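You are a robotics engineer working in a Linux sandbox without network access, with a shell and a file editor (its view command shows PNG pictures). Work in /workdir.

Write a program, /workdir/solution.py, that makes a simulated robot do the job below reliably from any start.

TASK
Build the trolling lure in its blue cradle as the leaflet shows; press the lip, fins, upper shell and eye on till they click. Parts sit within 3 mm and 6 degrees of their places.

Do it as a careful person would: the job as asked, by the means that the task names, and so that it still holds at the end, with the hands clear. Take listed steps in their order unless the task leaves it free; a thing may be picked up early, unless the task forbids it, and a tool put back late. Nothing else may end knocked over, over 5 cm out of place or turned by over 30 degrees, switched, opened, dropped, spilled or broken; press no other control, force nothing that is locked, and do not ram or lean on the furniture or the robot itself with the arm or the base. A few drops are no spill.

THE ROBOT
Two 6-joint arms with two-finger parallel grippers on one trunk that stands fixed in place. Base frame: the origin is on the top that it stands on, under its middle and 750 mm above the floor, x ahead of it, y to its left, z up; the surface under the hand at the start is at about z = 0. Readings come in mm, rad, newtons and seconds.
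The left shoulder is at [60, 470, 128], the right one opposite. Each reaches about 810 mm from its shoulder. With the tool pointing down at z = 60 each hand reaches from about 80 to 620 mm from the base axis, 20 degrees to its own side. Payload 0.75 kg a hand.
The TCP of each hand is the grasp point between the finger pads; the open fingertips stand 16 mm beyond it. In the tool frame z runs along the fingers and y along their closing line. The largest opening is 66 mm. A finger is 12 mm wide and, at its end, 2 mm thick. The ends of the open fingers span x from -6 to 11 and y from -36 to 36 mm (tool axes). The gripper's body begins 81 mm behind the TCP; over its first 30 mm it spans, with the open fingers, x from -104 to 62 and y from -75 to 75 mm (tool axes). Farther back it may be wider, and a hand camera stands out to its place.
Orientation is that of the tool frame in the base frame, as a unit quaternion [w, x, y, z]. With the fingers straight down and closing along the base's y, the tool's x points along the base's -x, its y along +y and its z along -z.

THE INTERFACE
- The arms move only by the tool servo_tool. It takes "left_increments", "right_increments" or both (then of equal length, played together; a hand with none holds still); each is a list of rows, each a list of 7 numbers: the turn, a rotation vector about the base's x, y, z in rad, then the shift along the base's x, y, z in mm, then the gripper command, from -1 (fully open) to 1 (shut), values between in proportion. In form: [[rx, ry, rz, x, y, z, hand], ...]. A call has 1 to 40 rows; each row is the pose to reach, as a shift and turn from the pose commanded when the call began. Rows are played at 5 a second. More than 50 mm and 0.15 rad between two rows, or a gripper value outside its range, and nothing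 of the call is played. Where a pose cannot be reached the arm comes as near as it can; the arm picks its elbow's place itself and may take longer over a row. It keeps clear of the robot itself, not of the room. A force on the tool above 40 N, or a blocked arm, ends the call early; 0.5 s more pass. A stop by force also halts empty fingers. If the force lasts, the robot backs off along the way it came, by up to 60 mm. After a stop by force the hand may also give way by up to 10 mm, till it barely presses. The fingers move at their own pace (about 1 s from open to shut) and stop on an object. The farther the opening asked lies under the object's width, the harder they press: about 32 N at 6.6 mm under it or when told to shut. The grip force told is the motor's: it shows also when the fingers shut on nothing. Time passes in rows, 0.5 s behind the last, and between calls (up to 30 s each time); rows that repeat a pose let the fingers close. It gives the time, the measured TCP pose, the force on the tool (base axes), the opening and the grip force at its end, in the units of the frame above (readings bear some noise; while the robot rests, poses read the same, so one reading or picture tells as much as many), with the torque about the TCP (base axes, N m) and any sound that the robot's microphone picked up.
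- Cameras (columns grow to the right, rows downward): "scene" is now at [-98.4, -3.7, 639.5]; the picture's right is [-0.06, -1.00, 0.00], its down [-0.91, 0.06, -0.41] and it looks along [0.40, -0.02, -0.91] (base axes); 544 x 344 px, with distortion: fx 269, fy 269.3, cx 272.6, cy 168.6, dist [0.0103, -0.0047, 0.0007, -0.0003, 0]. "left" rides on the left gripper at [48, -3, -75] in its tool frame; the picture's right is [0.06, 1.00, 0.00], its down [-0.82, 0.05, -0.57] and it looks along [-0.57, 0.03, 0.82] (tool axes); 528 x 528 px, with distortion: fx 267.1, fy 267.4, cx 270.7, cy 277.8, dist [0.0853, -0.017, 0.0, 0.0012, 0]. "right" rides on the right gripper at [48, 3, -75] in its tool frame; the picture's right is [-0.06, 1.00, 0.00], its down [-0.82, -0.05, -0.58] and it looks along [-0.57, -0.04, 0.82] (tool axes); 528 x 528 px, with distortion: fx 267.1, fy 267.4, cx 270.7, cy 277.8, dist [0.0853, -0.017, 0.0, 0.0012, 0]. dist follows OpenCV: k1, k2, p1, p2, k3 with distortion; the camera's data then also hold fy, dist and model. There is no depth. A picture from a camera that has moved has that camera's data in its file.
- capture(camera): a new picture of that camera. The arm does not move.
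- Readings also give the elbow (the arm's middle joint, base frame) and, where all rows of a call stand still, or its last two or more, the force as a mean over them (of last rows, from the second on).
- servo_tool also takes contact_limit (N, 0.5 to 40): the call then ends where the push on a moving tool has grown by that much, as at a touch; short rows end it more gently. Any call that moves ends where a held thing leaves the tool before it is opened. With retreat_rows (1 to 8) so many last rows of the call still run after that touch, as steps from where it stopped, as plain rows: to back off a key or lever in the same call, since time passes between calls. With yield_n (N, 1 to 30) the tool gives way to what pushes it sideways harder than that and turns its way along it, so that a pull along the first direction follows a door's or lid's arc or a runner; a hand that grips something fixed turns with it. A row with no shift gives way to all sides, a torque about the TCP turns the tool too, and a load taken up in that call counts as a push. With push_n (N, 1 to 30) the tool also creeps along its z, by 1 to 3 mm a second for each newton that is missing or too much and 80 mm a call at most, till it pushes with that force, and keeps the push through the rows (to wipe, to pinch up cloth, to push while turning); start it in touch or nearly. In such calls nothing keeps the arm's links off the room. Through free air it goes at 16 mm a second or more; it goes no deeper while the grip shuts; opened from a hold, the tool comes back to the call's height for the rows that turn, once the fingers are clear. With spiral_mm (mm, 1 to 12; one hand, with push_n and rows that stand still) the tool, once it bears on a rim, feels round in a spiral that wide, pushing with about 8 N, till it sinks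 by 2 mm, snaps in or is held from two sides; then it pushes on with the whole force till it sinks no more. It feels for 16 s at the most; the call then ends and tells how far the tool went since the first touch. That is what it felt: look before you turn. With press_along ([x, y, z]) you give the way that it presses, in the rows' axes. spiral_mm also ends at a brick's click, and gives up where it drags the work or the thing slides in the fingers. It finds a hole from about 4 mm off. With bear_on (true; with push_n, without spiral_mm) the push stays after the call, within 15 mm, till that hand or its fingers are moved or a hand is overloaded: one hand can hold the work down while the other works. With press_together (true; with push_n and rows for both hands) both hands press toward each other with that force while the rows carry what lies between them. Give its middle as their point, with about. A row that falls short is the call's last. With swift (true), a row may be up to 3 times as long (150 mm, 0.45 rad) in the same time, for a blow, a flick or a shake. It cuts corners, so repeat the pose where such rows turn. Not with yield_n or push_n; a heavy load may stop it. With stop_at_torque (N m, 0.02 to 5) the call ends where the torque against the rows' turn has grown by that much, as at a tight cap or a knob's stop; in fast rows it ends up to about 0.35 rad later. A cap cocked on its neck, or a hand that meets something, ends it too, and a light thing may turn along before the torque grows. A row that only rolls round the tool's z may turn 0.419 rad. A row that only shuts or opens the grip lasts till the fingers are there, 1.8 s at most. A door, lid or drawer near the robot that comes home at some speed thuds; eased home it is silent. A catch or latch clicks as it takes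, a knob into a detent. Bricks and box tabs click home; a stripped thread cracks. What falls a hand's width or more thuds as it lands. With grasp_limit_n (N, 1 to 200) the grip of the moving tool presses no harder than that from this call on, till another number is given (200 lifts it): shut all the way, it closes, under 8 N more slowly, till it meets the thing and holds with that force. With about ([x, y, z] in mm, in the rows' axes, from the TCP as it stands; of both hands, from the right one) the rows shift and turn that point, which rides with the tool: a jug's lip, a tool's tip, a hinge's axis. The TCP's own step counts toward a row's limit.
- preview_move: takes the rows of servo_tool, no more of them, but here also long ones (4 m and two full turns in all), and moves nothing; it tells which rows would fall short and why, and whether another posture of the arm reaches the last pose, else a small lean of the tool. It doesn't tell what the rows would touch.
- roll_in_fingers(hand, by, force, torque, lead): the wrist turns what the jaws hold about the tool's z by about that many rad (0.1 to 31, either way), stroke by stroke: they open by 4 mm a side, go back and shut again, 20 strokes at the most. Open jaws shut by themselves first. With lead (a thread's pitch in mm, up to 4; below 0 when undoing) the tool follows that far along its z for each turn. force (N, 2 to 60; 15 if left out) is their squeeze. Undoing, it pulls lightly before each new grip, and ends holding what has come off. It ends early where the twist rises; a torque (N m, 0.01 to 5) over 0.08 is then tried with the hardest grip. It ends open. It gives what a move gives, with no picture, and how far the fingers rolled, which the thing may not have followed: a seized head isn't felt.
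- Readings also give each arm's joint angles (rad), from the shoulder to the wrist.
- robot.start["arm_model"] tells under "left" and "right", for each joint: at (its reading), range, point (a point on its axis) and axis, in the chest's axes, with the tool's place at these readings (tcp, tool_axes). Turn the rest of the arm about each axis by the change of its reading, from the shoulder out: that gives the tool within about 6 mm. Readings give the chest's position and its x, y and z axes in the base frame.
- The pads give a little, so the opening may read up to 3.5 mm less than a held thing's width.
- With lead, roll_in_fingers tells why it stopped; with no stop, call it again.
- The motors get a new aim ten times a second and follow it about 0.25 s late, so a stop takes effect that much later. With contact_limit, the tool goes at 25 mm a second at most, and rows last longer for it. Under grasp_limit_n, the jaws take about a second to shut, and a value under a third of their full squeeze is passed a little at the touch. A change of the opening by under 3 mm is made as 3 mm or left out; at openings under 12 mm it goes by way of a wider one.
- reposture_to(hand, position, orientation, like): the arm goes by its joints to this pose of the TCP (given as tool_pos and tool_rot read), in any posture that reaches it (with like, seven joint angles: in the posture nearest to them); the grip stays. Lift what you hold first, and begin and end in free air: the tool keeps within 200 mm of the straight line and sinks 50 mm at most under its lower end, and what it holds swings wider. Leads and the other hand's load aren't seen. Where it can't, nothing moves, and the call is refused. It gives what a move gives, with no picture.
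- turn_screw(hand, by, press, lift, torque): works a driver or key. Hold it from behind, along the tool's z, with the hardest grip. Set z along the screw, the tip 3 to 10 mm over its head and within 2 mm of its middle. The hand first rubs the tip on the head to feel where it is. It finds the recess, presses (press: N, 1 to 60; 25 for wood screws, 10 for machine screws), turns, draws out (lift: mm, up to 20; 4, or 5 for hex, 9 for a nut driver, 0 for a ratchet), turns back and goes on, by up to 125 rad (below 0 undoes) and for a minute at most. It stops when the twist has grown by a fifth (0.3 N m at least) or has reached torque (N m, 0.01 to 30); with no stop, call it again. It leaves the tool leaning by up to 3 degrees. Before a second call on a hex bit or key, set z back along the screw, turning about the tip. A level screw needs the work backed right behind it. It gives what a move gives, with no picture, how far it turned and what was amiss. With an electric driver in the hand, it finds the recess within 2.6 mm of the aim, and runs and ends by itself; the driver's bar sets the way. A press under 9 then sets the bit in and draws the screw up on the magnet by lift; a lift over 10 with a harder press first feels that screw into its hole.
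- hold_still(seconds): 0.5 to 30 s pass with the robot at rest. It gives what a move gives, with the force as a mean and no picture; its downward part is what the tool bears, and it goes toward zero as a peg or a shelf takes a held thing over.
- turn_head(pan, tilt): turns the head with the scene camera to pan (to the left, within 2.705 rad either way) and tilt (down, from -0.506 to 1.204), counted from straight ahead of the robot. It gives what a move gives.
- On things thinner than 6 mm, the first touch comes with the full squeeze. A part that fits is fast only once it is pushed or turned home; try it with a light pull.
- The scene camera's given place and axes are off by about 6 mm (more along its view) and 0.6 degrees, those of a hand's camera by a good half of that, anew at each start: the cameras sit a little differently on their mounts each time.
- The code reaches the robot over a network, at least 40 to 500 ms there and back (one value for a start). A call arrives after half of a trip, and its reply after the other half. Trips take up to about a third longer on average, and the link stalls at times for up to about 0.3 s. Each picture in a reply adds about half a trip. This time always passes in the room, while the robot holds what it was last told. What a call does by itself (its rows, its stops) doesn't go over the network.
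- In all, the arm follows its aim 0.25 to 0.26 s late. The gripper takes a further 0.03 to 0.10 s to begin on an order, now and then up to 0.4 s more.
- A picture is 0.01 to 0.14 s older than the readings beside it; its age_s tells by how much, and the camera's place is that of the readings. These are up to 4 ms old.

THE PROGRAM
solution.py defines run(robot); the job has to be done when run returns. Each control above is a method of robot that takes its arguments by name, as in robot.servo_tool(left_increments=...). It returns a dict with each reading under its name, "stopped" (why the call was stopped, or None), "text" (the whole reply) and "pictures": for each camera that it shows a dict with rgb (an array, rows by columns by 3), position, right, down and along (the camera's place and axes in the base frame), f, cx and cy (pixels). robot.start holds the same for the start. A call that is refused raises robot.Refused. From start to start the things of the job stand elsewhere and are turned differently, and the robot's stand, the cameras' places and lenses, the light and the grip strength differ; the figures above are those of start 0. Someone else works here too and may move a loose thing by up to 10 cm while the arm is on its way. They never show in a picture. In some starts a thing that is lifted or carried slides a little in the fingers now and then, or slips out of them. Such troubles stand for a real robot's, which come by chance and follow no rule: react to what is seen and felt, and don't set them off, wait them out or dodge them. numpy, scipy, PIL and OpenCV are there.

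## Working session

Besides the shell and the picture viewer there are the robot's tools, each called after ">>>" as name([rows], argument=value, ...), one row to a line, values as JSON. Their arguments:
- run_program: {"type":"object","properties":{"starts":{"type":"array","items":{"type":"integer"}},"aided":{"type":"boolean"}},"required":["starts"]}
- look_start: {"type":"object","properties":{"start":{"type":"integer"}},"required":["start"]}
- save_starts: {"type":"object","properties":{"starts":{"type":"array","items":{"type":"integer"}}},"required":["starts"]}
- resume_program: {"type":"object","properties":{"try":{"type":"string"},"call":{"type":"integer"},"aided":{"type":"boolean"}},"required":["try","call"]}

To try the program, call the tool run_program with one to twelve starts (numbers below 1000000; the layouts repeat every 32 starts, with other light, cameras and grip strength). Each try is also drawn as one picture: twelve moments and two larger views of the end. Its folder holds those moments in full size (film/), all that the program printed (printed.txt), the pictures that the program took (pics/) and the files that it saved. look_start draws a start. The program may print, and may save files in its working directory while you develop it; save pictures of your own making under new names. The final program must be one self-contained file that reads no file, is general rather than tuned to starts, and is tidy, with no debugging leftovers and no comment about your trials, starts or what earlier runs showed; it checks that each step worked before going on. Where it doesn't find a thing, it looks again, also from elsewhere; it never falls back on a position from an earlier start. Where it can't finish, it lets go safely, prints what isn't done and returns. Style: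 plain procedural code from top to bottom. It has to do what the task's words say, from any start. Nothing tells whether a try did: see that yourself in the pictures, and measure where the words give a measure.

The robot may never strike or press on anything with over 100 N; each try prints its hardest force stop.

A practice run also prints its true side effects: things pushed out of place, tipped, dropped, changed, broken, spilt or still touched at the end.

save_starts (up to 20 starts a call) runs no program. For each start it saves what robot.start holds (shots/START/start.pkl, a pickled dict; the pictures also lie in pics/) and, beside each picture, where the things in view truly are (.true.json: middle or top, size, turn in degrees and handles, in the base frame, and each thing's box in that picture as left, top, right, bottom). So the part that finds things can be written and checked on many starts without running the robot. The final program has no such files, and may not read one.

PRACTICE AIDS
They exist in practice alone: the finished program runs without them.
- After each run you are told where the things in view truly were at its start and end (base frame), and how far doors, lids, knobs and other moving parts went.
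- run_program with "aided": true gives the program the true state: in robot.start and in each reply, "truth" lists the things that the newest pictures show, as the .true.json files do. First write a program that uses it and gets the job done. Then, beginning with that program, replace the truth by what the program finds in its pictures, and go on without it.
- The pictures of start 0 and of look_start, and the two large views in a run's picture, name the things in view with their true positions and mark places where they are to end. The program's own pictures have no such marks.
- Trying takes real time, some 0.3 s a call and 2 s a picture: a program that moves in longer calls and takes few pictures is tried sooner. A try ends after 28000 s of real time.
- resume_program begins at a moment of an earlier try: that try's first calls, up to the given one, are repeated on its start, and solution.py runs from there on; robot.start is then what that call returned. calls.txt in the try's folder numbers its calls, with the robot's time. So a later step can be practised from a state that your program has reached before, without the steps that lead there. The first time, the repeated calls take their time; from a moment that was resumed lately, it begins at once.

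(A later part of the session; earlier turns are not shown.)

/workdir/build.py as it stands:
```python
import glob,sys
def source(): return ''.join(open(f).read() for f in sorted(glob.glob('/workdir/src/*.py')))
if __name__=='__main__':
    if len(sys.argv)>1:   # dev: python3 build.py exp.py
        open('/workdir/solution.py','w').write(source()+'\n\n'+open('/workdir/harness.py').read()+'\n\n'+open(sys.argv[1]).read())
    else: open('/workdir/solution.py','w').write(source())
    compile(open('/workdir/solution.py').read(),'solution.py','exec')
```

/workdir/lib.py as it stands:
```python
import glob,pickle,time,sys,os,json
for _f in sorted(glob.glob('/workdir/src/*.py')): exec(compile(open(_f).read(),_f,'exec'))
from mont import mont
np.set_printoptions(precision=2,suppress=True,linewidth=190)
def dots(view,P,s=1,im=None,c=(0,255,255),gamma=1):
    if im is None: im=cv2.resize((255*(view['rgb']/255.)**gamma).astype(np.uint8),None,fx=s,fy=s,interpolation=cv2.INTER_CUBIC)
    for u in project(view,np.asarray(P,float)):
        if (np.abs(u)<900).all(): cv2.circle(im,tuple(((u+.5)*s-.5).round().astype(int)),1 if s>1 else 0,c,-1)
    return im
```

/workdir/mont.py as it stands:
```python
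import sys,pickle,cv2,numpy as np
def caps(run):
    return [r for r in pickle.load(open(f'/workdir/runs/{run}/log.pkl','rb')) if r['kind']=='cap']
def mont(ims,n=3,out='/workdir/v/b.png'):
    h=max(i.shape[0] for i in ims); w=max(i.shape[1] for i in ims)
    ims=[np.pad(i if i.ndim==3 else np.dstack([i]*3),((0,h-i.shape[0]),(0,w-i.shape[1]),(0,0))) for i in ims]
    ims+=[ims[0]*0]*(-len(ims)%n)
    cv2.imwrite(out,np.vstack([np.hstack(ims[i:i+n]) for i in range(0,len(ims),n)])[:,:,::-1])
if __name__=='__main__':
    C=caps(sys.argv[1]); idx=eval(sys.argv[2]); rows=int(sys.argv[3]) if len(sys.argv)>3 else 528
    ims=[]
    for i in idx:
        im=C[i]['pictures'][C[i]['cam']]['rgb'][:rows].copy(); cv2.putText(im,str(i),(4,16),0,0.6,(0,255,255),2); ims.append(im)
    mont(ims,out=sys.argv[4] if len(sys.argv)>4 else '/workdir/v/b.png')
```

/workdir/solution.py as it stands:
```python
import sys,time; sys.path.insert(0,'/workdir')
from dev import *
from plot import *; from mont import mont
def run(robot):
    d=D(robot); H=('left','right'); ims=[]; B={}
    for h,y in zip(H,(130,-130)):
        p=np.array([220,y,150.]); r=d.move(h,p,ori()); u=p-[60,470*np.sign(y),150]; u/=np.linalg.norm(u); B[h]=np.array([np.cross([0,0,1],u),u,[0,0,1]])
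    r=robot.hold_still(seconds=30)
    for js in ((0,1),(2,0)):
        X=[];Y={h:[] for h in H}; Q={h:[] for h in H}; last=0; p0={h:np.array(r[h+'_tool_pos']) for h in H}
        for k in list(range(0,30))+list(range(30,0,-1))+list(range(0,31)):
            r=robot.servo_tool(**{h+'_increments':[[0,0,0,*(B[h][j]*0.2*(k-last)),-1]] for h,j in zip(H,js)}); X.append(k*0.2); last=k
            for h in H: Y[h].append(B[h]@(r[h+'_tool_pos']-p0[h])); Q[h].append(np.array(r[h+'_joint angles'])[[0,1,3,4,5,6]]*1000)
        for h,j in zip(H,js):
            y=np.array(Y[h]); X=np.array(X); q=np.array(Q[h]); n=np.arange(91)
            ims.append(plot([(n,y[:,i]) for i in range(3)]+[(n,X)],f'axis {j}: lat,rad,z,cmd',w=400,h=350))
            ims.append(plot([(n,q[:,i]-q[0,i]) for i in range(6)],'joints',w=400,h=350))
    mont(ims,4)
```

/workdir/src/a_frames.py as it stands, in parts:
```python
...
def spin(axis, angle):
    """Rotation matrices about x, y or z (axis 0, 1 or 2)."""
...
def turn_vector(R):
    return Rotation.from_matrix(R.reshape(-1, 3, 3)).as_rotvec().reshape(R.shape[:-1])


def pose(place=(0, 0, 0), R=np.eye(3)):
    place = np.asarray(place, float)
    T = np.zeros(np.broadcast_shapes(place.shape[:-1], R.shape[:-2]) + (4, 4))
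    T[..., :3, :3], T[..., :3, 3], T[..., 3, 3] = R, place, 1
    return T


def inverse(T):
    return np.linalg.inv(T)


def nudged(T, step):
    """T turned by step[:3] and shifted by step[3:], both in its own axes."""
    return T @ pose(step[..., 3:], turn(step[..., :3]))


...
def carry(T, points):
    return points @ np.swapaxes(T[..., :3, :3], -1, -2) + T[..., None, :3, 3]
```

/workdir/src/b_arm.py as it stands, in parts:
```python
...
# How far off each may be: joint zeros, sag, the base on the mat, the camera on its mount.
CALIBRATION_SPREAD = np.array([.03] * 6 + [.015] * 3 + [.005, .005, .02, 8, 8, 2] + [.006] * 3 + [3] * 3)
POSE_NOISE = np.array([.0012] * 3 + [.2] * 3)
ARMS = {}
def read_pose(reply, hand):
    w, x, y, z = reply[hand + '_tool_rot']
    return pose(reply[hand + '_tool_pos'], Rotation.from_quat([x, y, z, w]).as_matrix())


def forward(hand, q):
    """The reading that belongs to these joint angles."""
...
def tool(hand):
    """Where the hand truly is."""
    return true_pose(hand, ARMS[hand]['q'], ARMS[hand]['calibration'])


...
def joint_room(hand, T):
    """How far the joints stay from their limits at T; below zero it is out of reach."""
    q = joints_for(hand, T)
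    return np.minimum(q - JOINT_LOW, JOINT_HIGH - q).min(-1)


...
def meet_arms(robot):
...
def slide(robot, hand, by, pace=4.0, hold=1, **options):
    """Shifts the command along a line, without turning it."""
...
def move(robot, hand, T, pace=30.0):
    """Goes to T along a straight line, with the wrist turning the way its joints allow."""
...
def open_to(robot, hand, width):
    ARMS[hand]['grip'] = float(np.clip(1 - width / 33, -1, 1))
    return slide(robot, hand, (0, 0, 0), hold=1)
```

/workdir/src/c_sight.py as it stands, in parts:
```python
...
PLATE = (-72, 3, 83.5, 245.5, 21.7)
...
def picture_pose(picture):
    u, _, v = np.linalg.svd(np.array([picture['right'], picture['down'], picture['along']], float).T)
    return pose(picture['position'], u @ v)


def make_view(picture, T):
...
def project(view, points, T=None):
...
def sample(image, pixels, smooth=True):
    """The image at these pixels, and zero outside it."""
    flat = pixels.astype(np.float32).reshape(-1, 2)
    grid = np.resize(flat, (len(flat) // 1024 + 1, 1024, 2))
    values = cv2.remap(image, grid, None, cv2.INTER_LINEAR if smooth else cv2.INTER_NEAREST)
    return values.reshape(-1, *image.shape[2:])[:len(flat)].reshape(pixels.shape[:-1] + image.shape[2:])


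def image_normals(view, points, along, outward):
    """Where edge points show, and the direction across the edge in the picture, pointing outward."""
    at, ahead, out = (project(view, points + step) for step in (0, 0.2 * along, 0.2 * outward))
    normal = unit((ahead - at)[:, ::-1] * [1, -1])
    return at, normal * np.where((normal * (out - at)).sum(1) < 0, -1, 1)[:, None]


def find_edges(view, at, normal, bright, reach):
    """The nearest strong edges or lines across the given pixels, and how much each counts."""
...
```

View /workdir/v/b.png

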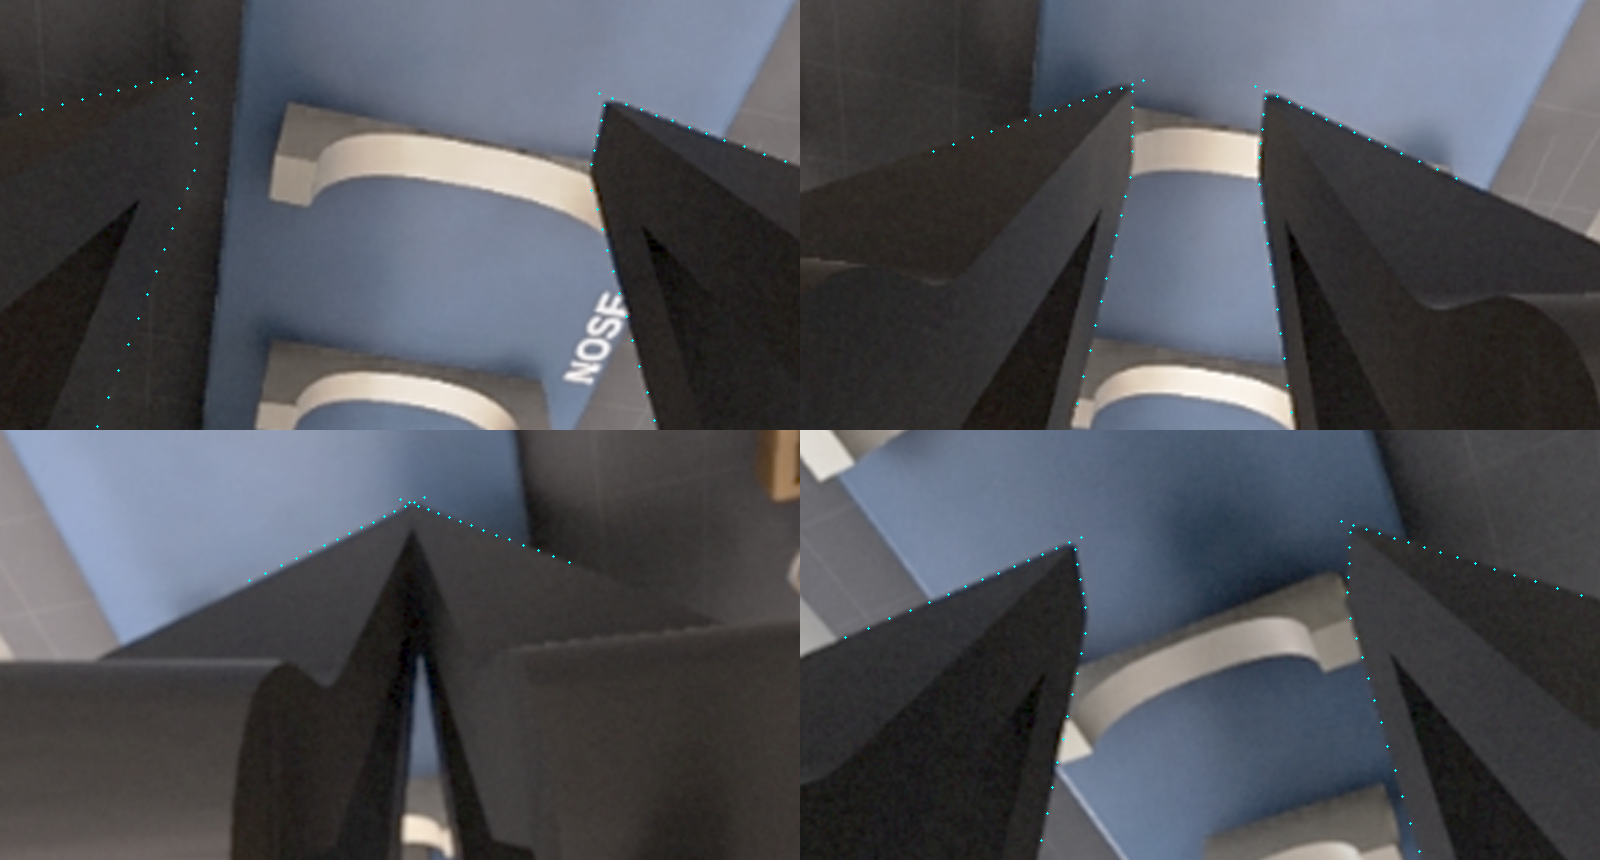

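```bash
cd /workdir && df -h . | tail -1; ls runs/005_start4/pics | head -8; head -5 runs/005_start4/calls.txt | cut -c1-200; cat >> src/c_sight.py <<'E'


def mask_fingers(view, width):
    """Leaves out of the view's free part what the camera's own fingers hide, and the picture's rim."""
    view['free'][:6] = view['free'][-6:] = view['free'][:, :6] = view['free'][:, -6:] = 0
    for side in (1, -1):
        for block in FINGER_BLOCKS:
            corners = project(view, (block + [0, width / 2 - 1, 0]) * [1, side, 1], inverse(view['tool']))
            hull = cv2.convexHull(np.clip(corners, -3000, 3000).astype(np.int32))
            cv2.fillConvexPoly(view['free'], hull, 0)
            cv2.polylines(view['free'], [hull], True, 0, 7 if 'calibrated' in ARMS[view['hand']] else 24)


def box(*ranges):
    return np.stack(np.meshgrid(*ranges), -1).reshape(-1, 3).astype(float)


FINGER_BLOCKS = [np.vstack([box((-2, 11), (0, 3), 16), box((-17, 18), (0, 27), -29)]),
                 box((-25, 22), (0, 80), (-29, -60))]


def find_mat(picture):
    """The mat's pose in the base frame, from the blue cradle in a scene picture, or None."""
    view = make_view(picture, picture_pose(picture))
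    xs, ys = np.arange(-50, 700, 2.0), np.arange(-500, 500, 2.0)
    ground = np.stack([*np.meshgrid(xs, ys, indexing='ij'), np.full((len(xs), len(ys)), PLATE[4])], -1)
    rgb = sample(view['rgb'], project(view, ground.reshape(-1, 3))).reshape(ground.shape).astype(np.float32)
    blue = cv2.GaussianBlur((rgb[..., 2] - rgb[..., 0]) / (rgb.sum(2) + 30), (0, 0), 1)
    blue -= np.median(blue[rgb.sum(2) > 0])
    fits = []
    for level in (0.06, 0.09, 0.12, 0.15):
        mask = cv2.morphologyEx((blue > level).astype(np.uint8), cv2.MORPH_CLOSE, np.ones((7, 7)))
        for outline in cv2.findContours(mask, cv2.RETR_EXTERNAL, cv2.CHAIN_APPROX_SIMPLE)[0]:
            (column, row), size, angle = cv2.minAreaRect(outline)
            fits.append((np.abs(2 * np.sort(size) - PLATE[2:4]).sum(), row, column, angle + 90 * (size[1] > size[0])))
    if not fits or min(fits)[0] > 35:
        return None
    _, row, column, angle = min(fits)
    yaw = -np.radians((angle + 90) % 180 - 90)
    return pose((xs[0] + 2 * row, ys[0] + 2 * column, 0), spin(2, yaw)) @ pose((-PLATE[0], -PLATE[1], 0))
E
cat > harness.py <<'E'
import pickle, time, glob, os
np.set_printoptions(precision=2, suppress=True, linewidth=190)
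LOG = {'calls': [], 'views': [], 'truth': None, 'n': 0, 't': 0, 'marks': []}
class Rec:
    def __init__(s, r):
        s.r = r; s.start = r.start; s.Refused = r.Refused; LOG['truth'] = r.start.get('truth'); LOG['truth0'] = LOG['truth']
        LOG['all'] = {}
    def __getattr__(s, name):
        f = getattr(s.r, name)
        def call(**k):
            rep = f(**k); LOG['n'] += 1; LOG['t'] = rep.get('t', LOG['t']); LOG['last'] = rep
            if rep.get('truth'): LOG['truth'] = rep['truth']
            LOG['calls'].append((LOG['n'], name, {a: (b if not a.endswith('increments') else (a[0], len(b), b[-1])) for a, b in k.items()},
                                 {a: b for a, b in rep.items() if a not in ('pictures', 'truth')}))
            if rep.get('stopped'): print('  [%d] stopped: %s' % (LOG['n'], rep['stopped']))
            return rep
        return call
_look = look
def look(robot, hand, *a, **k):
    v = _look(robot, hand, *a, **k)
    LOG['views'].append(dict({a: b for a, b in v.items() if not (isinstance(b, np.ndarray) and b.size > 1000)}, n=LOG['n'], truth=LOG['truth'], tag=LOG.get('tag'),
                             tools={h: tool(h) for h in HANDS}, widths={h: ARMS[h]['width'] for h in HANDS}, qs={h: ARMS[h]['q'] for h in HANDS},
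                             jpg=cv2.imencode('.png', v['rgb'])[1]))
    return v
STATE = ('ARMS', 'PARTS', 'WORLD')
def save():
    LOG.pop('last', None)
    pickle.dump((LOG, {k: globals()[k] for k in STATE if k in globals()}), open('log.pkl', 'wb'))
def mark(name):
    pickle.dump(({k: globals()[k] for k in STATE if k in globals()}, LOG['n'], LOG.get('offset')), open('mark_%s.pkl' % name, 'wb'))
    print('MARK', name, 'call', LOG['n'], 't', round(LOG['t']))
def restore(run, name):
    st, LOG['n'], LOG['offset'] = pickle.load(open('/workdir/runs/%s/mark_%s.pkl' % (run, name), 'rb'))
    for k, v in st.items(): globals()[k].clear(); globals()[k].update(v)
def truth(name=None):
    if LOG.get('offset') is None:
        LOG['offset'] = np.array([t for t in LOG['truth0'] if t['name'] == 'upper lure shell'][0]['centre']) - [100, -140, 30]
    return [dict(t, centre=np.array(t['centre']) - LOG['offset']) for t in LOG['truth'] if name is None or name in t['name']]
def down(x, y, z, yaw=0, pitch=0, roll=0):
    return pose((x, y, z), spin(2, np.radians(yaw)) @ spin(1, np.radians(pitch)) @ spin(0, np.radians(roll)) @ DOWN)
def run(robot):
    robot = Rec(robot); t0 = time.time()
    try: experiment(robot)
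    finally:
        save(); print('calls', LOG['n'], 'pics', len(LOG['views']), 'sim t', round(LOG['t']), 'real', round(time.time() - t0), 'cpu', round(time.process_time()))
E
cat >> lib.py <<'E'
def load(run):
    LOG,st=pickle.load(open(glob.glob(f'/workdir/runs/{run}*/log.pkl')[0],'rb'))
    for k,v in st.items():
        if k in globals(): globals()[k].clear(); globals()[k].update(v)
    return LOG
def view_of(d):
    rgb=cv2.imdecode(d['jpg'],1); v=dict(d); v.update(rgb=rgb,free=np.ones(rgb.shape[:2],np.uint8),value=cv2.GaussianBlur(rgb.max(2).astype(np.float32),(0,0),0.8))
    mask_fingers(v,d['widths'][d['hand']]); return v
def label(im,t):
    im=np.ascontiguousarray(im); cv2.putText(im,str(t),(4,16),0,0.55,(0,255,255),2); return im
def down(x, y, z, yaw=0, pitch=0, roll=0):
    return pose((x, y, z), spin(2, np.radians(yaw)) @ spin(1, np.radians(pitch)) @ spin(0, np.radians(roll)) @ DOWN)
E
python3 - <<'E'
from lib import *
for s in range(16):
    st=pickle.load(open(f'shots/{s}/start.pkl','rb'))
    T=json.load(open(f'shots/{s}/pics/000_scene.true.json')); T=T['things'] if isinstance(T,dict) else T
    o=np.array([t for t in T if t['name']=='upper lure shell'][0]['centre'])-[100,-140,30]
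    M=find_mat(st['pictures']['scene']); print(s,None if M is None else ((M[:2,3]-o[:2]).round(),np.degrees(turn_vector(M[:3,:3])[2]).round(1)),end='; ')
class R: start=st
meet_arms(R)
for h in HANDS: print(ARMS[h]['links'],ARMS[h]['q'],st[h+'_joint angles'],np.abs(forward(h,ARMS[h]['q'])-read_pose(st,h)).max())
E
```

```text
/dev/vda        252G  1.9G   80G   3% /
000_left.json
000_left.png
000_right.json
000_right.png
000_scene.json
000_scene.png
004_scene.json
004_scene.png
1 3.3 s servo_tool
2 7.1 s servo_tool
3 7.5 s capture
4 10.8 s servo_tool
5 11.2 s capture
0 (array([4., 9.]), np.float64(0.0)); 1 (array([ 1., -8.]), np.float64(0.0)); 2 (array([ 3., -5.]), np.float64(0.5)); 3 (array([ 5., -1.]), np.float64(0.0)); 4 (array([-4.,  4.]), np.float64(0.0)); 5 (array([2., 6.]), np.float64(0.0)); 6 (array([-13.,   4.]), np.float64(0.0)); 7 (array([  8., -10.]), np.float64(0.0)); 8 (array([ 6., -4.]), np.float64(0.0)); 9 (array([1., 9.]), np.float64(0.8)); 10 (array([ 4., -1.]), np.float64(0.8)); 11 (array([ 4., -3.]), np.float64(0.0)); 12 (array([-2., -1.]), np.float64(0.0)); 13 (array([8., 7.]), np.float64(0.0)); 14 (array([ 3., 10.]), np.float64(0.6)); 15 (array([1., 5.]), np.float64(0.0)); [305.86 299.99 199.71] [-0.64  0.02  1.28  0.    1.85 -0.63] [0.635, -0.176, 0.0, 1.477, -0.002, 1.852, 0.632] 1.1368683772161603e-13
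[305.82 300.04 199.72] [ 0.98  1.03  0.08 -0.    2.05  0.98] [0.981, 0.831, 0.0, 0.274, 0.002, 2.053, 0.979] 1.4210854715202004e-13
```

```bash
cd /workdir && sed -i 's/\[.005, .005, .02, 8, 8, 2\]/[.005, .005, .02, 10, 10, 2]/' src/b_arm.py && cat > exp.py <<'E'
def rep(h,T,tag=''):
    d=gap(T,tool(h)); return '%s e=%s r=%.1f'%(tag,(tool(h)[:3,3]-T[:3,3]).round(1),np.degrees(np.linalg.norm(d[:3])))
def park(robot,h):
    sg=1 if h=='left' else -1
    move(robot,h,ARMS[h]['base']@down(270,sg*330,190,-sg*35))
def experiment(robot):
    meet_arms(robot)
    M=find_mat(robot.start['pictures']['scene'])
    for h in HANDS: ARMS[h]['base']=inverse(M)
    for h in HANDS: park(robot,h)
    for h in HANDS:
        sg=1 if h=='left' else -1
        for x,y,z,yaw,p,r in [(-10,190,150,0,0,0),(-30,130,130,-70,0,0),(-40,220,110,60,0,0),(40,150,100,-130,0,0),(20,200,90,0,-30,0),(-60,200,90,0,20,0),(0,150,90,0,0,-25),(0,230,90,0,0,20),(-40,10,100,-80,-30,0),(-20,40,80,0,0,0)]:
            T=down(x,sg*y-(20 if sg<0 else 0),z,sg*yaw,p,sg*r)
            if joint_room(h,T)<0: print('skip'); continue
            move(robot,h,T); a=rep(h,T); v=look(robot,h)
            print(h[0],a,'blur %.1f agree %d share %.2f'%(v['blur'],v['agree'],v['share']),'corr',(gap(v['expected'],v['pose'])*[57,57,57,1,1,1]).round(1))
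        park(robot,h); LOG['tag']='g'
        for w in (0,25,50): open_to(robot,h,w); slide(robot,h,(0,0,0),hold=3); look(robot,h)
        LOG['tag']=None
        print(h,(ARMS[h]['calibration']*([1e3]*12+[1]*3+[1e3]*3+[1]*3)).round(1),np.sqrt(np.diag(ARMS[h]['doubt']))[18:])
    mark('cal')
    LOG['tag']='hand'
    open_to(robot,'left',20); open_to(robot,'right',66)
    P=np.array([-10,40,130.])
    B=down(*P,90,-45)
    move(robot,'right',nudged(B,np.r_[0,0,0,25,0,-130]))
    for roll,d in ((0,60),(45,90),(90,90),(135,110),(-90,90)):
        T=down(*P,-90,-45)@pose(R=spin(2,np.radians(roll)))
        move(robot,'right',nudged(B,np.r_[0,0,0,25,0,-140]))
        move(robot,'left',T); move(robot,'right',nudged(B,np.r_[0,0,0,25,0,-d])); slide(robot,'left',(0,0,0)); look(robot,'right'); print(rep('left',T))
    robot.capture(camera='scene')
E
python3 build.py exp.py
```

```text
(no output)
```

>>> run_program(starts=[4,12], aided=true)

```text
start 4: the program ran to its end; ended at 203 s after 92 calls; force stops 0; side effects: none; picture: runs/012_start4/film.png
truly, at the start (base frame, mm): lower lure shell middle [318.0, 129.0, 24.0], turned -90.0 degrees; lead ballast weight middle [300.0, 257.0, 21.0], turned 109.0 degrees; lead ballast weight middle [138.0, 299.0, 21.0], turned -150.0 degrees; brass ballast weight middle [197.0, 195.0, 20.0], turned 141.0 degrees; brass ballast weight middle [81.0, 162.0, 20.0], turned -64.0 degrees; rattle ball middle [270.0, 148.0, 16.0], turned -160.0 degrees; rattle ball middle [371.0, -59.0, 6.0], turned -145.0 degrees; hook swivel middle [240.0, 88.0, 23.0], turned -90.0 degrees; hook swivel middle [240.0, 26.0, 23.0], turned -90.0 degrees; hook swivel middle [240.0, -36.0, 23.0], turned -90.0 degrees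; diving lip middle [246.0, -133.0, 31.0], turned -130.0 degrees; tail fin middle [137.0, -259.0, 14.0], turned -82.0 degrees; back fin middle [237.0, -316.0, 9.0], turned -174.0 degrees; belly fin middle [66.0, -97.0, 9.0], turned -144.0 degrees; upper lure shell middle [318.0, -140.0, 30.0], turned -90.0 degrees; lure eye middle [308.0, -289.0, 17.0], turned -43.0 degrees
truly, at the end (base frame, mm): lower lure shell middle [318.0, 129.0, 24.0], turned -90.0 degrees; lead ballast weight middle [300.0, 257.0, 21.0], turned 109.0 degrees; lead ballast weight middle [138.0, 299.0, 21.0], turned -150.0 degrees; brass ballast weight middle [197.0, 195.0, 20.0], turned 141.0 degrees; brass ballast weight middle [81.0, 162.0, 20.0], turned -64.0 degrees; rattle ball middle [203.0, 166.0, 16.0], turned 151.0 degrees; rattle ball middle [270.0, 148.0, 16.0], turned -160.0 degrees; hook swivel middle [240.0, 88.0, 23.0], turned -90.0 degrees; hook swivel middle [240.0, 26.0, 23.0], turned -90.0 degrees; hook swivel middle [240.0, -36.0, 23.0], turned -90.0 degrees; tail fin middle [137.0, -259.0, 14.0], turned -82.0 degrees; back fin middle [237.0, -316.0, 9.0], turned -174.0 degrees; belly fin middle [66.0, -97.0, 9.0], turned -144.0 degrees; upper lure shell middle [318.0, -140.0, 30.0], turned -90.0 degrees; lure eye middle [308.0, -289.0, 17.0], turned -43.0 degrees; lure work board middle [218.0, 0.0, 15.0], turned -90.0 degrees
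l  e=[ 1.   3.3 -4.6] r=1.2 blur 36.7 agree 212 share 0.81 corr [-0.   0.  -2.4  1.7 -4.4 -3.9]
l  e=[-1.2  0.7 -3.5] r=1.0 blur 7.4 agree 322 share 0.75 corr [-0.1 -0.3 -0.3  0.2  1.4  1.6]
l  e=[ 0.7 -1.8  5. ] r=1.4 blur 2.2 agree 204 share 0.91 corr [-0.1  0.  -0.1 -0.   0.1 -0.4]
l  e=[-1.8  1.7 -6.4] r=2.1 blur 3.7 agree 382 share 0.83 corr [ 0.1 -0.1  0.1  1.   0.8  0.7]
l  e=[ 1.9 -2.4 -0.7] r=1.0 blur 4.1 agree 82 share 0.71 corr [-0.1  0.1  0.1  0.1 -0.3 -0.5]
l  e=[ 1.8 -2.9  0.6] r=0.6 blur 1.3 agree 180 share 0.79 corr [ 0.1  0.  -0.1  0.2 -0.3  0.1]
l  e=[-0.9  2.2 -2. ] r=0.5 blur 1.2 agree 130 share 0.71 corr [-0.1 -0.  -0.1 -0.1  0.4  0.1]
l  e=[-0.6  2.  -3. ] r=0.9 blur 1.1 agree 124 share 0.80 corr [-0.   0.   0.  -0.  -0.1 -0.1]
l  e=[ 0.7  2.3 -8.7] r=1.8 blur 1.4 agree 260 share 0.70 corr [-0.   0.   0.   0.   0.  -0.1]
l  e=[-1.  -0.3 -7.4] r=1.9 blur 1.3 agree 79 share 0.57 corr [-0.1  0.  -0.2 -0.   0.1 -0. ]
left [  3.8   7.4  -5.9 -15.7 -17.3 -25.   -2.9  -1.1   1.8  -0.3  -2.2   1.7  -7.4   3.8   0.3  -6.4  -2.2  -3.4   2.5   0.6  -0.4] [0.31 0.2  0.22]
r  e=[-2.2 -1.7 -2.1] r=1.2 blur 36.3 agree 154 share 0.81 corr [-0.8 -1.6  1.4  5.7  1.2 -5.7]
r  e=[ 0.4  0.5 -2.1] r=1.4 blur 7.2 agree 298 share 0.71 corr [0.1 0.3 0.3 0.6 0.2 0.3]
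r  e=[-0.2  2.6  4.4] r=1.4 blur 2.3 agree 132 share 0.78 corr [-0.  -0.2 -0.  -0.5  0.4 -0.2]
r  e=[-0.3 -0.2 -6.7] r=1.9 blur 3.7 agree 355 share 0.73 corr [ 0.1 -0.1 -0.2 -0.6  0.9  0.8]
r  e=[ 2.1  1.8 -0.7] r=0.8 blur 3.8 agree 45 share 0.53 corr [ 0.  0. -0.  0.  0.  0.]
r  e=[ 1.9  2.6 -0.5] r=0.4 blur 1.8 agree 169 share 0.77 corr [ 0.1 -0.1 -0.   0.2  0.5  0.1]
r  e=[ 0.4 -1.1 -0.5] r=0.6 blur 1.5 agree 121 share 0.64 corr [-0.1  0.1 -0.  -0.3 -0.2 -0. ]
r  e=[-2.5 -1.2 -3.7] r=0.4 blur 1.2 agree 76 share 0.77 corr [-0.  -0.1 -0.  -0.1  0.  -0.1]
r  e=[ 0.3  0.3 -5.1] r=1.7 blur 1.6 agree 265 share 0.69 corr [-0.1  0.1  0.1 -0.4  0.8 -0.4]
r  e=[ 1.2  3.3 -3. ] r=2.1 blur 1.3 agree 78 share 0.58 corr [-0.  -0.1 -0.  -0.3  0.3 -0. ]
right [  3.2  -2.6  -2.2 -11.8   9.2  41.5  -1.7  -0.3   0.2  -1.7   2.3   1.4  -2.2   4.8   0.1  -5.9  -0.4   1.8  -0.2   3.2  -3.7] [0.31 0.22 0.28]
MARK cal call 62 t 136
 e=[ -3.5   5.  -12.9] r=1.9
 e=[-1.2 -2.9  0.1] r=0.7
 e=[ 1.8 -0.5  2. ] r=0.9
 e=[1.6 0.8 0.2] r=0.7
 e=[-1.8  0.4 -0.5] r=0.6
calls 92 pics 31 sim t 201 real 174 cpu 2

start 12: the program ran to its end; ended at 182 s after 92 calls; force stops 0; side effects: none; picture: runs/012_start12/film.png
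truly, at the start (base frame, mm): lower lure shell middle [418.0, 79.0, 24.0], turned -90.0 degrees; lead ballast weight middle [322.0, 280.0, 11.0], turned 21.0 degrees; lead ballast weight middle [338.0, 235.0, 21.0], turned -151.0 degrees; brass ballast weight middle [384.0, 211.0, 20.0], turned -16.0 degrees; brass ballast weight middle [294.0, 195.0, 20.0], turned 8.0 degrees; rattle ball middle [234.0, 138.0, 16.0], turned -5.0 degrees; rattle ball middle [368.0, 167.0, 16.0], turned 78.0 degrees; rattle ball middle [370.0, -32.0, 16.0], turned 28.0 degrees; hook swivel middle [340.0, 38.0, 23.0], turned -90.0 degrees; hook swivel middle [340.0, -24.0, 23.0], turned -90.0 degrees; hook swivel middle [340.0, -86.0, 23.0], turned -90.0 degrees; diving lip middle [346.0, -183.0, 31.0], turned -130.0 degrees; tail fin middle [213.0, -307.0, 24.0], turned -90.0 degrees; back fin middle [341.0, -391.0, 4.0], turned 50.0 degrees; belly fin middle [157.0, -145.0, 8.0], turned -95.0 degrees; upper lure shell middle [418.0, -190.0, 30.0], turned -90.0 degrees
truly, at the end (base frame, mm): lower lure shell middle [418.0, 79.0, 24.0], turned -90.0 degrees; lead ballast weight middle [322.0, 280.0, 11.0], turned 21.0 degrees; lead ballast weight middle [338.0, 235.0, 21.0], turned -151.0 degrees; brass ballast weight middle [384.0, 211.0, 20.0], turned -16.0 degrees; brass ballast weight middle [294.0, 195.0, 20.0], turned 8.0 degrees; rattle ball middle [234.0, 138.0, 16.0], turned -5.0 degrees; rattle ball middle [368.0, 167.0, 16.0], turned 78.0 degrees; rattle ball middle [370.0, -32.0, 16.0], turned 28.0 degrees; hook swivel middle [340.0, 38.0, 23.0], turned -90.0 degrees; hook swivel middle [340.0, -24.0, 23.0], turned -90.0 degrees; hook swivel middle [340.0,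 -86.0, 23.0], turned -90.0 degrees; diving lip middle [346.0, -183.0, 31.0], turned -130.0 degrees; tail fin middle [213.0, -307.0, 24.0], turned -90.0 degrees; back fin middle [341.0, -391.0, 4.0], turned 50.0 degrees; belly fin middle [157.0, -145.0, 8.0], turned -95.0 degrees; upper lure shell middle [418.0, -190.0, 30.0], turned -90.0 degrees
l  e=[ 0.4  0.5 -6.8] r=1.1 blur 40.2 agree 192 share 0.77 corr [ 0.3 -0.5 -2.4 -2.3 -6.9  2.2]
l  e=[-1.4  1.3 -5.3] r=1.7 blur 7.3 agree 294 share 0.74 corr [-0.1 -0.1 -0.  -1.5 -1.8 -1.3]
l  e=[-0.  -2.8 -0.9] r=1.6 blur 2.2 agree 179 share 0.87 corr [-0.2  0.2 -0.  -0.6 -0.1  0.3]
l  e=[-0.3  2.1 -5.9] r=2.8 blur 3.5 agree 397 share 0.80 corr [-0.1 -0.1 -0.1  0.2 -0.1 -0.1]
l  e=[ 3.  -0.2 -7.7] r=1.3 blur 4.8 agree 75 share 0.67 corr [-0.1  0.1  0.1 -0.2  0.8  1.3]
l  e=[-0.7 -0.2  0.7] r=0.9 blur 1.3 agree 173 share 0.70 corr [-0.  -0.1 -0.1  0.2 -0.3  0.1]
l  e=[-0.3  0.7 -1.6] r=0.6 blur 1.2 agree 118 share 0.64 corr [-0.  -0.  -0.1 -0.2  0.1 -0.2]
l  e=[0.7 1.  1.3] r=0.5 blur 1.0 agree 129 share 0.82 corr [ 0.   0.1  0.   0.6 -0.1  0.1]
l  e=[-0.   1.1 -6.7] r=2.0 blur 1.4 agree 233 share 0.66 corr [-0.  -0.   0.   0.1  0.4  0. ]
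l  e=[ 0.4 -2.5 -5.8] r=2.1 blur 1.4 agree 80 share 0.64 corr [-0.1  0.1 -0.  -0.   0.3  0.2]
left [  6.6   4.3   3.5 -25.6 -26.1 -15.6   1.3  -2.8   3.9  -0.8  -3.9   3.   -5.4   2.1   0.8  -4.2  -1.7  -1.5  -2.   -3.5   4. ] [0.31 0.2  0.23]
r  e=[-2.1 -2.4 -5.3] r=1.1 blur 36.6 agree 155 share 0.79 corr [-0.8  2.   1.1  0.1 -5.3 -2.5]
r  e=[ 2.8  2.2 -2.3] r=1.2 blur 7.1 agree 321 share 0.72 corr [ 0.2  0.5  0.3 -1.6 -0.   0.2]
r  e=[1.6 3.  3.5] r=1.5 blur 2.2 agree 113 share 0.66 corr [ 0.1 -0.1 -0.1 -0.1  0.3 -0.3]
r  e=[-1.3 -3.3 -7.5] r=2.5 blur 3.6 agree 347 share 0.76 corr [ 0.1 -0.1 -0.1  0.8 -0.2 -0.5]
r  e=[ 1.4  2.1 -1.2] r=1.1 blur 4.4 agree 42 share 0.50 corr [ 0. -0. -0.  0. -0.  0.]
r  e=[-0.6 -0.4 -2.4] r=1.2 blur 1.7 agree 137 share 0.65 corr [ 0.1 -0.   0.   0.4 -0.2  0.2]
r  e=[ 0.2 -0.6 -1.3] r=0.2 blur 1.7 agree 119 share 0.60 corr [-0.2  0.1  0.1 -0.1  0.3 -0.2]
r  e=[ 0.1  1.3 -2.1] r=1.1 blur 1.2 agree 81 share 0.80 corr [ 0.1 -0.1 -0.  -0.2  0.   0. ]
r  e=[ 1.2 -0.2 -4. ] r=1.4 blur 1.7 agree 270 share 0.69 corr [-0.2  0.2  0.1  0.1  0.6 -0.3]
r  e=[-2.2 -0.1 -7. ] r=1.5 blur 1.3 agree 79 share 0.59 corr [-0.1  0.   0.1 -0.2  0.1 -0.3]
right [ -5.4 -10.1   6.1  21.5 -28.9 -17.7   3.3   3.1   0.7  -1.6   0.8  -2.4  -6.   -0.2   0.1  -5.7   6.8   4.1  -0.6  -0.8  -0.3] [0.31 0.23 0.29]
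MARK cal call 62 t 123
 e=[ -0.8   1.3 -13.9] r=1.3
 e=[-0.3 -1.7 -7. ] r=1.1
 e=[-0.9 -0.5 -1.6] r=1.7
 e=[ 1.6  1.3 -3. ] r=1.4
 e=[-1.5  2.1 -2.3] r=1.4
calls 92 pics 31 sim t 182 real 159 cpu 2
```

```bash
cd /workdir && python3 - <<'E'
from lib import *
L=load('012_start4'); ims=[]; big=[]
for d in L['views']:
    if d['tag']=='hand':
        v=view_of(d); T=d['tools']['left']; w=d['widths']['left']
        P=np.array([[x,s*w/2,z] for s in(1,-1) for x,z in[(-2,16),(10.5,16),(0,0),(0,-20),(0,-40),(0,-81)]])
        im=dots(v,carry(T,P),3,gamma=.5); c=(project(v,carry(T,np.array([[0,0,-20.]])))[0]*3).astype(int)
        im=np.pad(im,((300,300),(300,300),(0,0)))[c[1]+20:c[1]+540,c[0]:c[0]+600]; ims.append(im); big.append(dots(v,carry(T,P),1,gamma=.5))
mont(ims+[big[2]],3)
E
```

```text
(no output)
```

View /workdir/v/b.png

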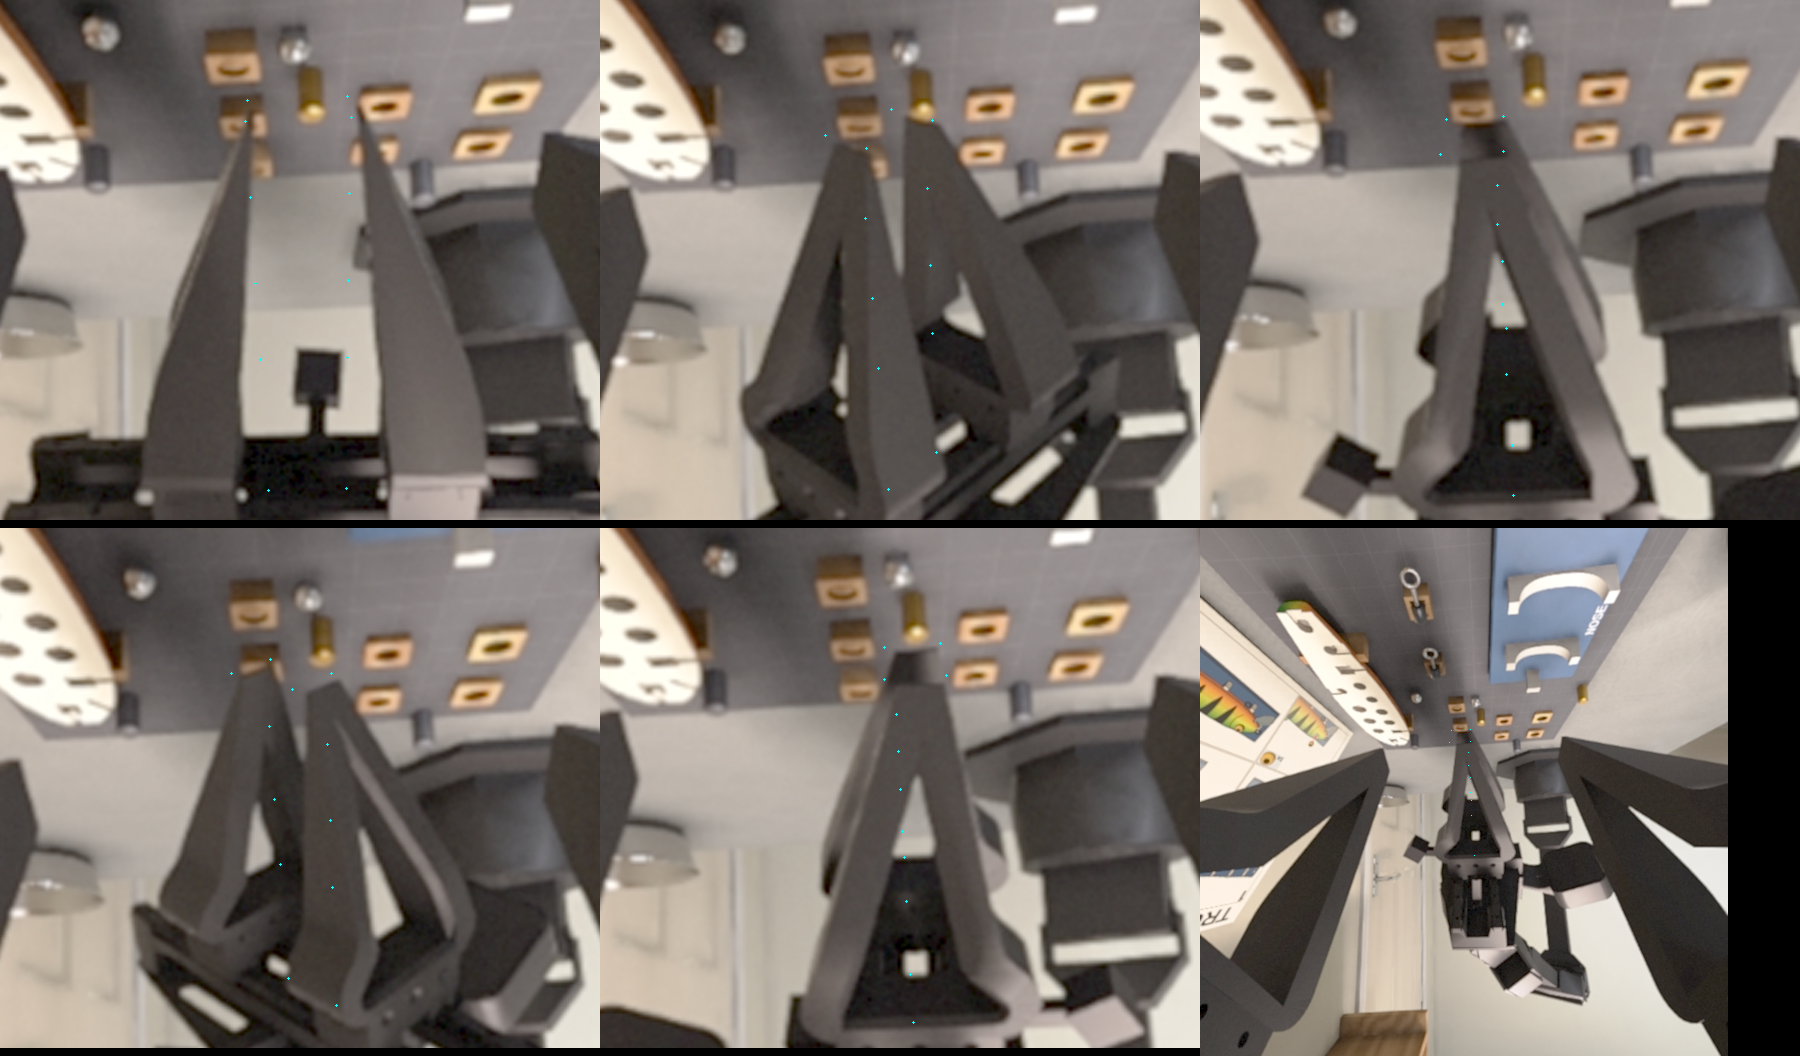

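```bash
cd /workdir && cat >> lib.py <<'E'
def rect(v,T,a0,a1,b0,b1,s,grid=10,gamma=.6):
    """ortho onto plane z=0 of frame T; a=T.x to the right, b=T.y up"""
    a=np.arange(a0,a1,1/s); b=np.arange(b1,b0,-1/s); A,B=np.meshgrid(a,b); P=carry(T,np.stack([A,B,0*A],-1).reshape(-1,3))
    uv=project(v,P).reshape(*A.shape,2).astype(np.float32); im=cv2.remap((255*(v['rgb']/255.)**gamma).astype(np.uint8),uv,None,cv2.INTER_CUBIC)
    if grid: gridon(im,a0,a1,b0,b1,s,grid)
    return im
def gridon(im,a0,a1,b0,b1,s,grid):
    for x in np.arange(np.ceil(a0/grid)*grid,a1,grid):
        cv2.putText(im,str(int(x)),(int((x-a0)*s)-8,10),0,.38,(0,255,255),1)
        for y in np.arange(np.ceil(b0/grid)*grid,b1,grid): cv2.circle(im,(int(round((x-a0)*s)),int(round((b1-y)*s))),1,(0,255,255),-1)
    for y in np.arange(np.ceil(b0/grid)*grid,b1,grid): cv2.putText(im,str(int(y)),(0,int((b1-y)*s)+4),0,.38,(0,255,255),1)
E
python3 - <<'E'
from lib import *
ims=[]
for run in ('012_start4','012_start12'):
  L=load(run); D=[d for d in L['views'] if d['tag']=='hand']
  for k in (2,4):
    d=D[k]; v=view_of(d); T=d['tools']['left']; w=d['widths']['left']; c=carry(inverse(T),v['pose'][None,:3,3])[0]; print(c,w)
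    ims.append(rect(v,T@pose((0,np.sign(c[1])*(w/2+1),0),np.array([[1,0,0],[0,0,-1],[0,1,0.]])),-30,30,-50,25,6))
  d=D[0]; v=view_of(d); T=d['tools']['left']; c=carry(inverse(T),v['pose'][None,:3,3])[0]; print(c,d['widths'])
  ims.append(rect(v,T@pose((-3,0,0),np.array([[0,0,1],[1,0,0],[0,1,0.]])),-35,35,-50,25,6))
mont(ims,3)
E
```

```text
[ -5.01 164.15  77.22] 19.9
[   0.88 -168.46   75.53] 19.9
[-150.51    0.68   65.51] {'left': 19.9, 'right': 66.1}
[  1.28 164.42  74.46] 19.9
[   1.09 -168.48   72.16] 19.9
[-144.34   -3.16   65.86] {'left': 19.9, 'right': 65.9}
```

View /workdir/v/b.png

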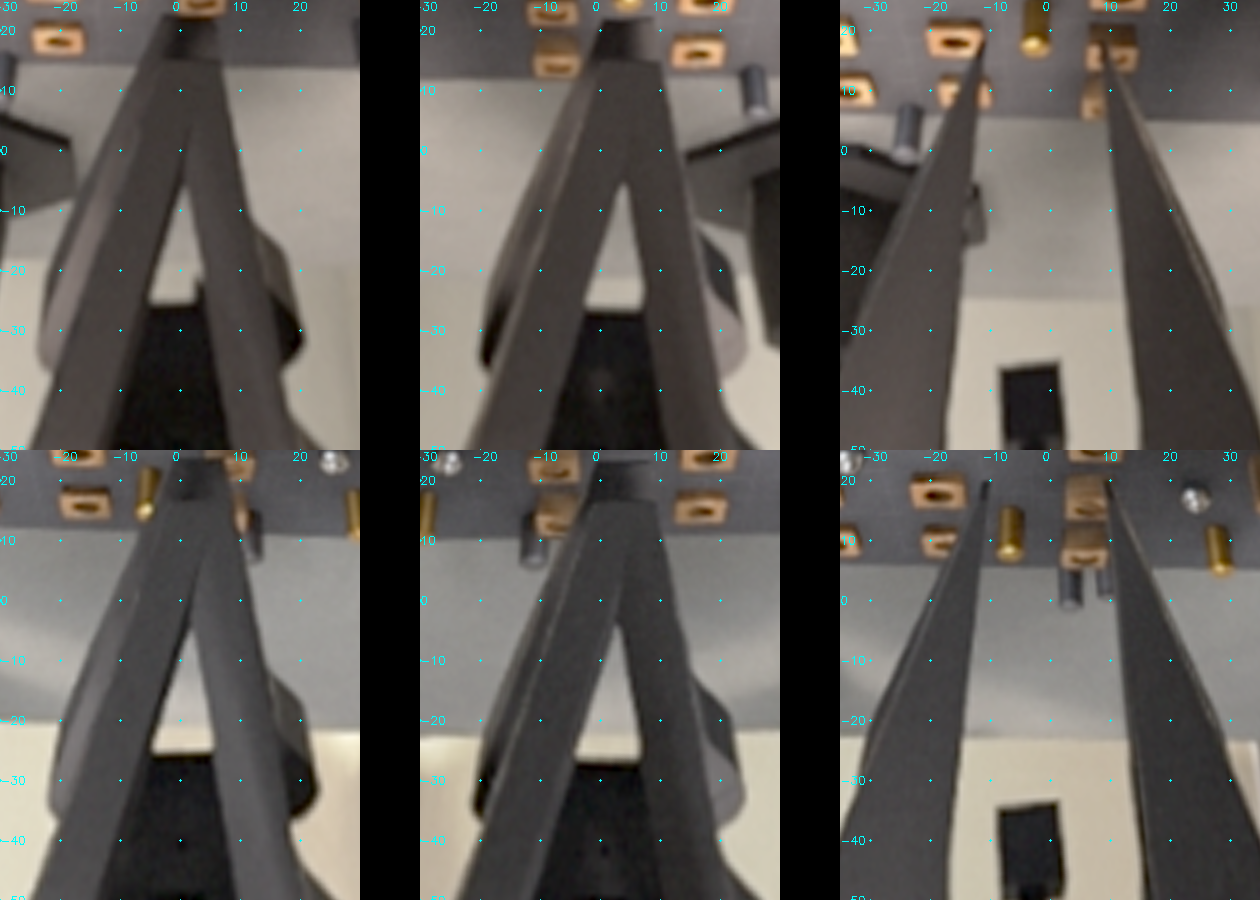

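```bash
cd /workdir && cat > t1.py <<'E'
from lib import *
from scipy.optimize import least_squares
cams=[]
for run in ('012_start4','012_start12'):
    L=load(run)
    for h in HANDS:
        A=ARMS[h]; cams.append((A['mount'].copy(),[(view_of(d),d['widths'][h]) for d in L['views'] if d['tag']=='g' and d['hand']==h],A['calibration'][15:].copy(),np.linalg.cholesky(np.linalg.inv(A['doubt'][15:,15:])).T))
def fe(s,w):
    t,cx,cy,dx,dy,w0,x0,x1=s; rows=[]; w=w+w0
    for sg in (1,-1):
        for u in np.arange(1,32,2.): rows.append([x1+cx*u,sg*(w/2+t+cy*u),16-u,cx,sg*cy,-1,1,sg,0])
        if w>8:
            for u in np.arange(2,36,3.): rows.append([x0-dx*u,sg*(w/2+dy*u),16-u,-dx,0,-1,0,-sg,0])
            for u in np.arange(0,7,1.5): rows.append([u,sg*w/2,16,1,0,0,0,-sg,0])
    r=np.array(rows); return r[:,:3],r[:,3:6],r[:,6:]
s0=np.r_[0.6,.17,.52,0.35,0.1,0,-2,8.5]; x=np.r_[s0,np.concatenate([c[2] for c in cams])]
for reach in (8,6,4,3,2,2):
    obs=[]
    for c,(M,vs,_,_) in enumerate(cams):
        for v,w in vs:
            v['pose']=nudged(M,x[8+6*c:14+6*c]); P,A,O=fe(x[:8],w); at,n=image_normals(v,P,A,O); f,wt=find_edges(v,at,n,-np.ones(len(P)),reach); obs.append((c,v,w,f,n,wt))
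    def res(x):
        return np.concatenate([((project(v,fe(x[:8],w)[0],nudged(cams[c][0],x[8+6*c:14+6*c]))-f)*n).sum(1)*wt/(reach/4) for c,v,w,f,n,wt in obs]+[cams[c][3]@(x[8+6*c:14+6*c]-cams[c][2]) for c in range(4)]+[(x[:8]-s0)/[1,.02,.3,.03,.05,.5,2,2]])
    s=least_squares(res,x,loss='soft_l1',x_scale=np.r_[1,.01,.01,.01,.01,1,1,1,np.tile([.003]*3+[1]*3,4)],max_nfev=12); x=s.x
print(x[:8].round(3).tolist(),np.percentile(np.abs(s.fun),[50,75,90])*.5); print((x[8:].reshape(4,6)-[c[2] for c in cams])*[1e3,1e3,1e3,1,1,1]); print([o[2] for o in obs])
mont([dots(v,fe(x[:8],w)[0],3,gamma=.55)[570:900,400:1200] for c,v,w,f,n,wt in [obs[k] for k in (0,2,4,11)]],2)
E
python3 t1.py
```

```text
[-1.186, 0.204, 0.439, 0.337, 0.094, 0.174, -1.216, 9.689] [0.21 0.39 0.65]
[[ 0.5  -1.29  3.94 -1.57  0.63  0.25]
 [ 0.61 -1.31  4.25 -0.75 -0.02 -0.03]
 [-0.84 -4.53 -0.42  2.26 -0.41 -0.12]
 [ 0.1  -1.07  2.32  0.13 -0.37  0.48]]
[0.0, 24.8, 50.0, 0.0, 24.8, 50.0, 0.0, 25.0, 49.9, 0.0, 25.0, 49.9]
```

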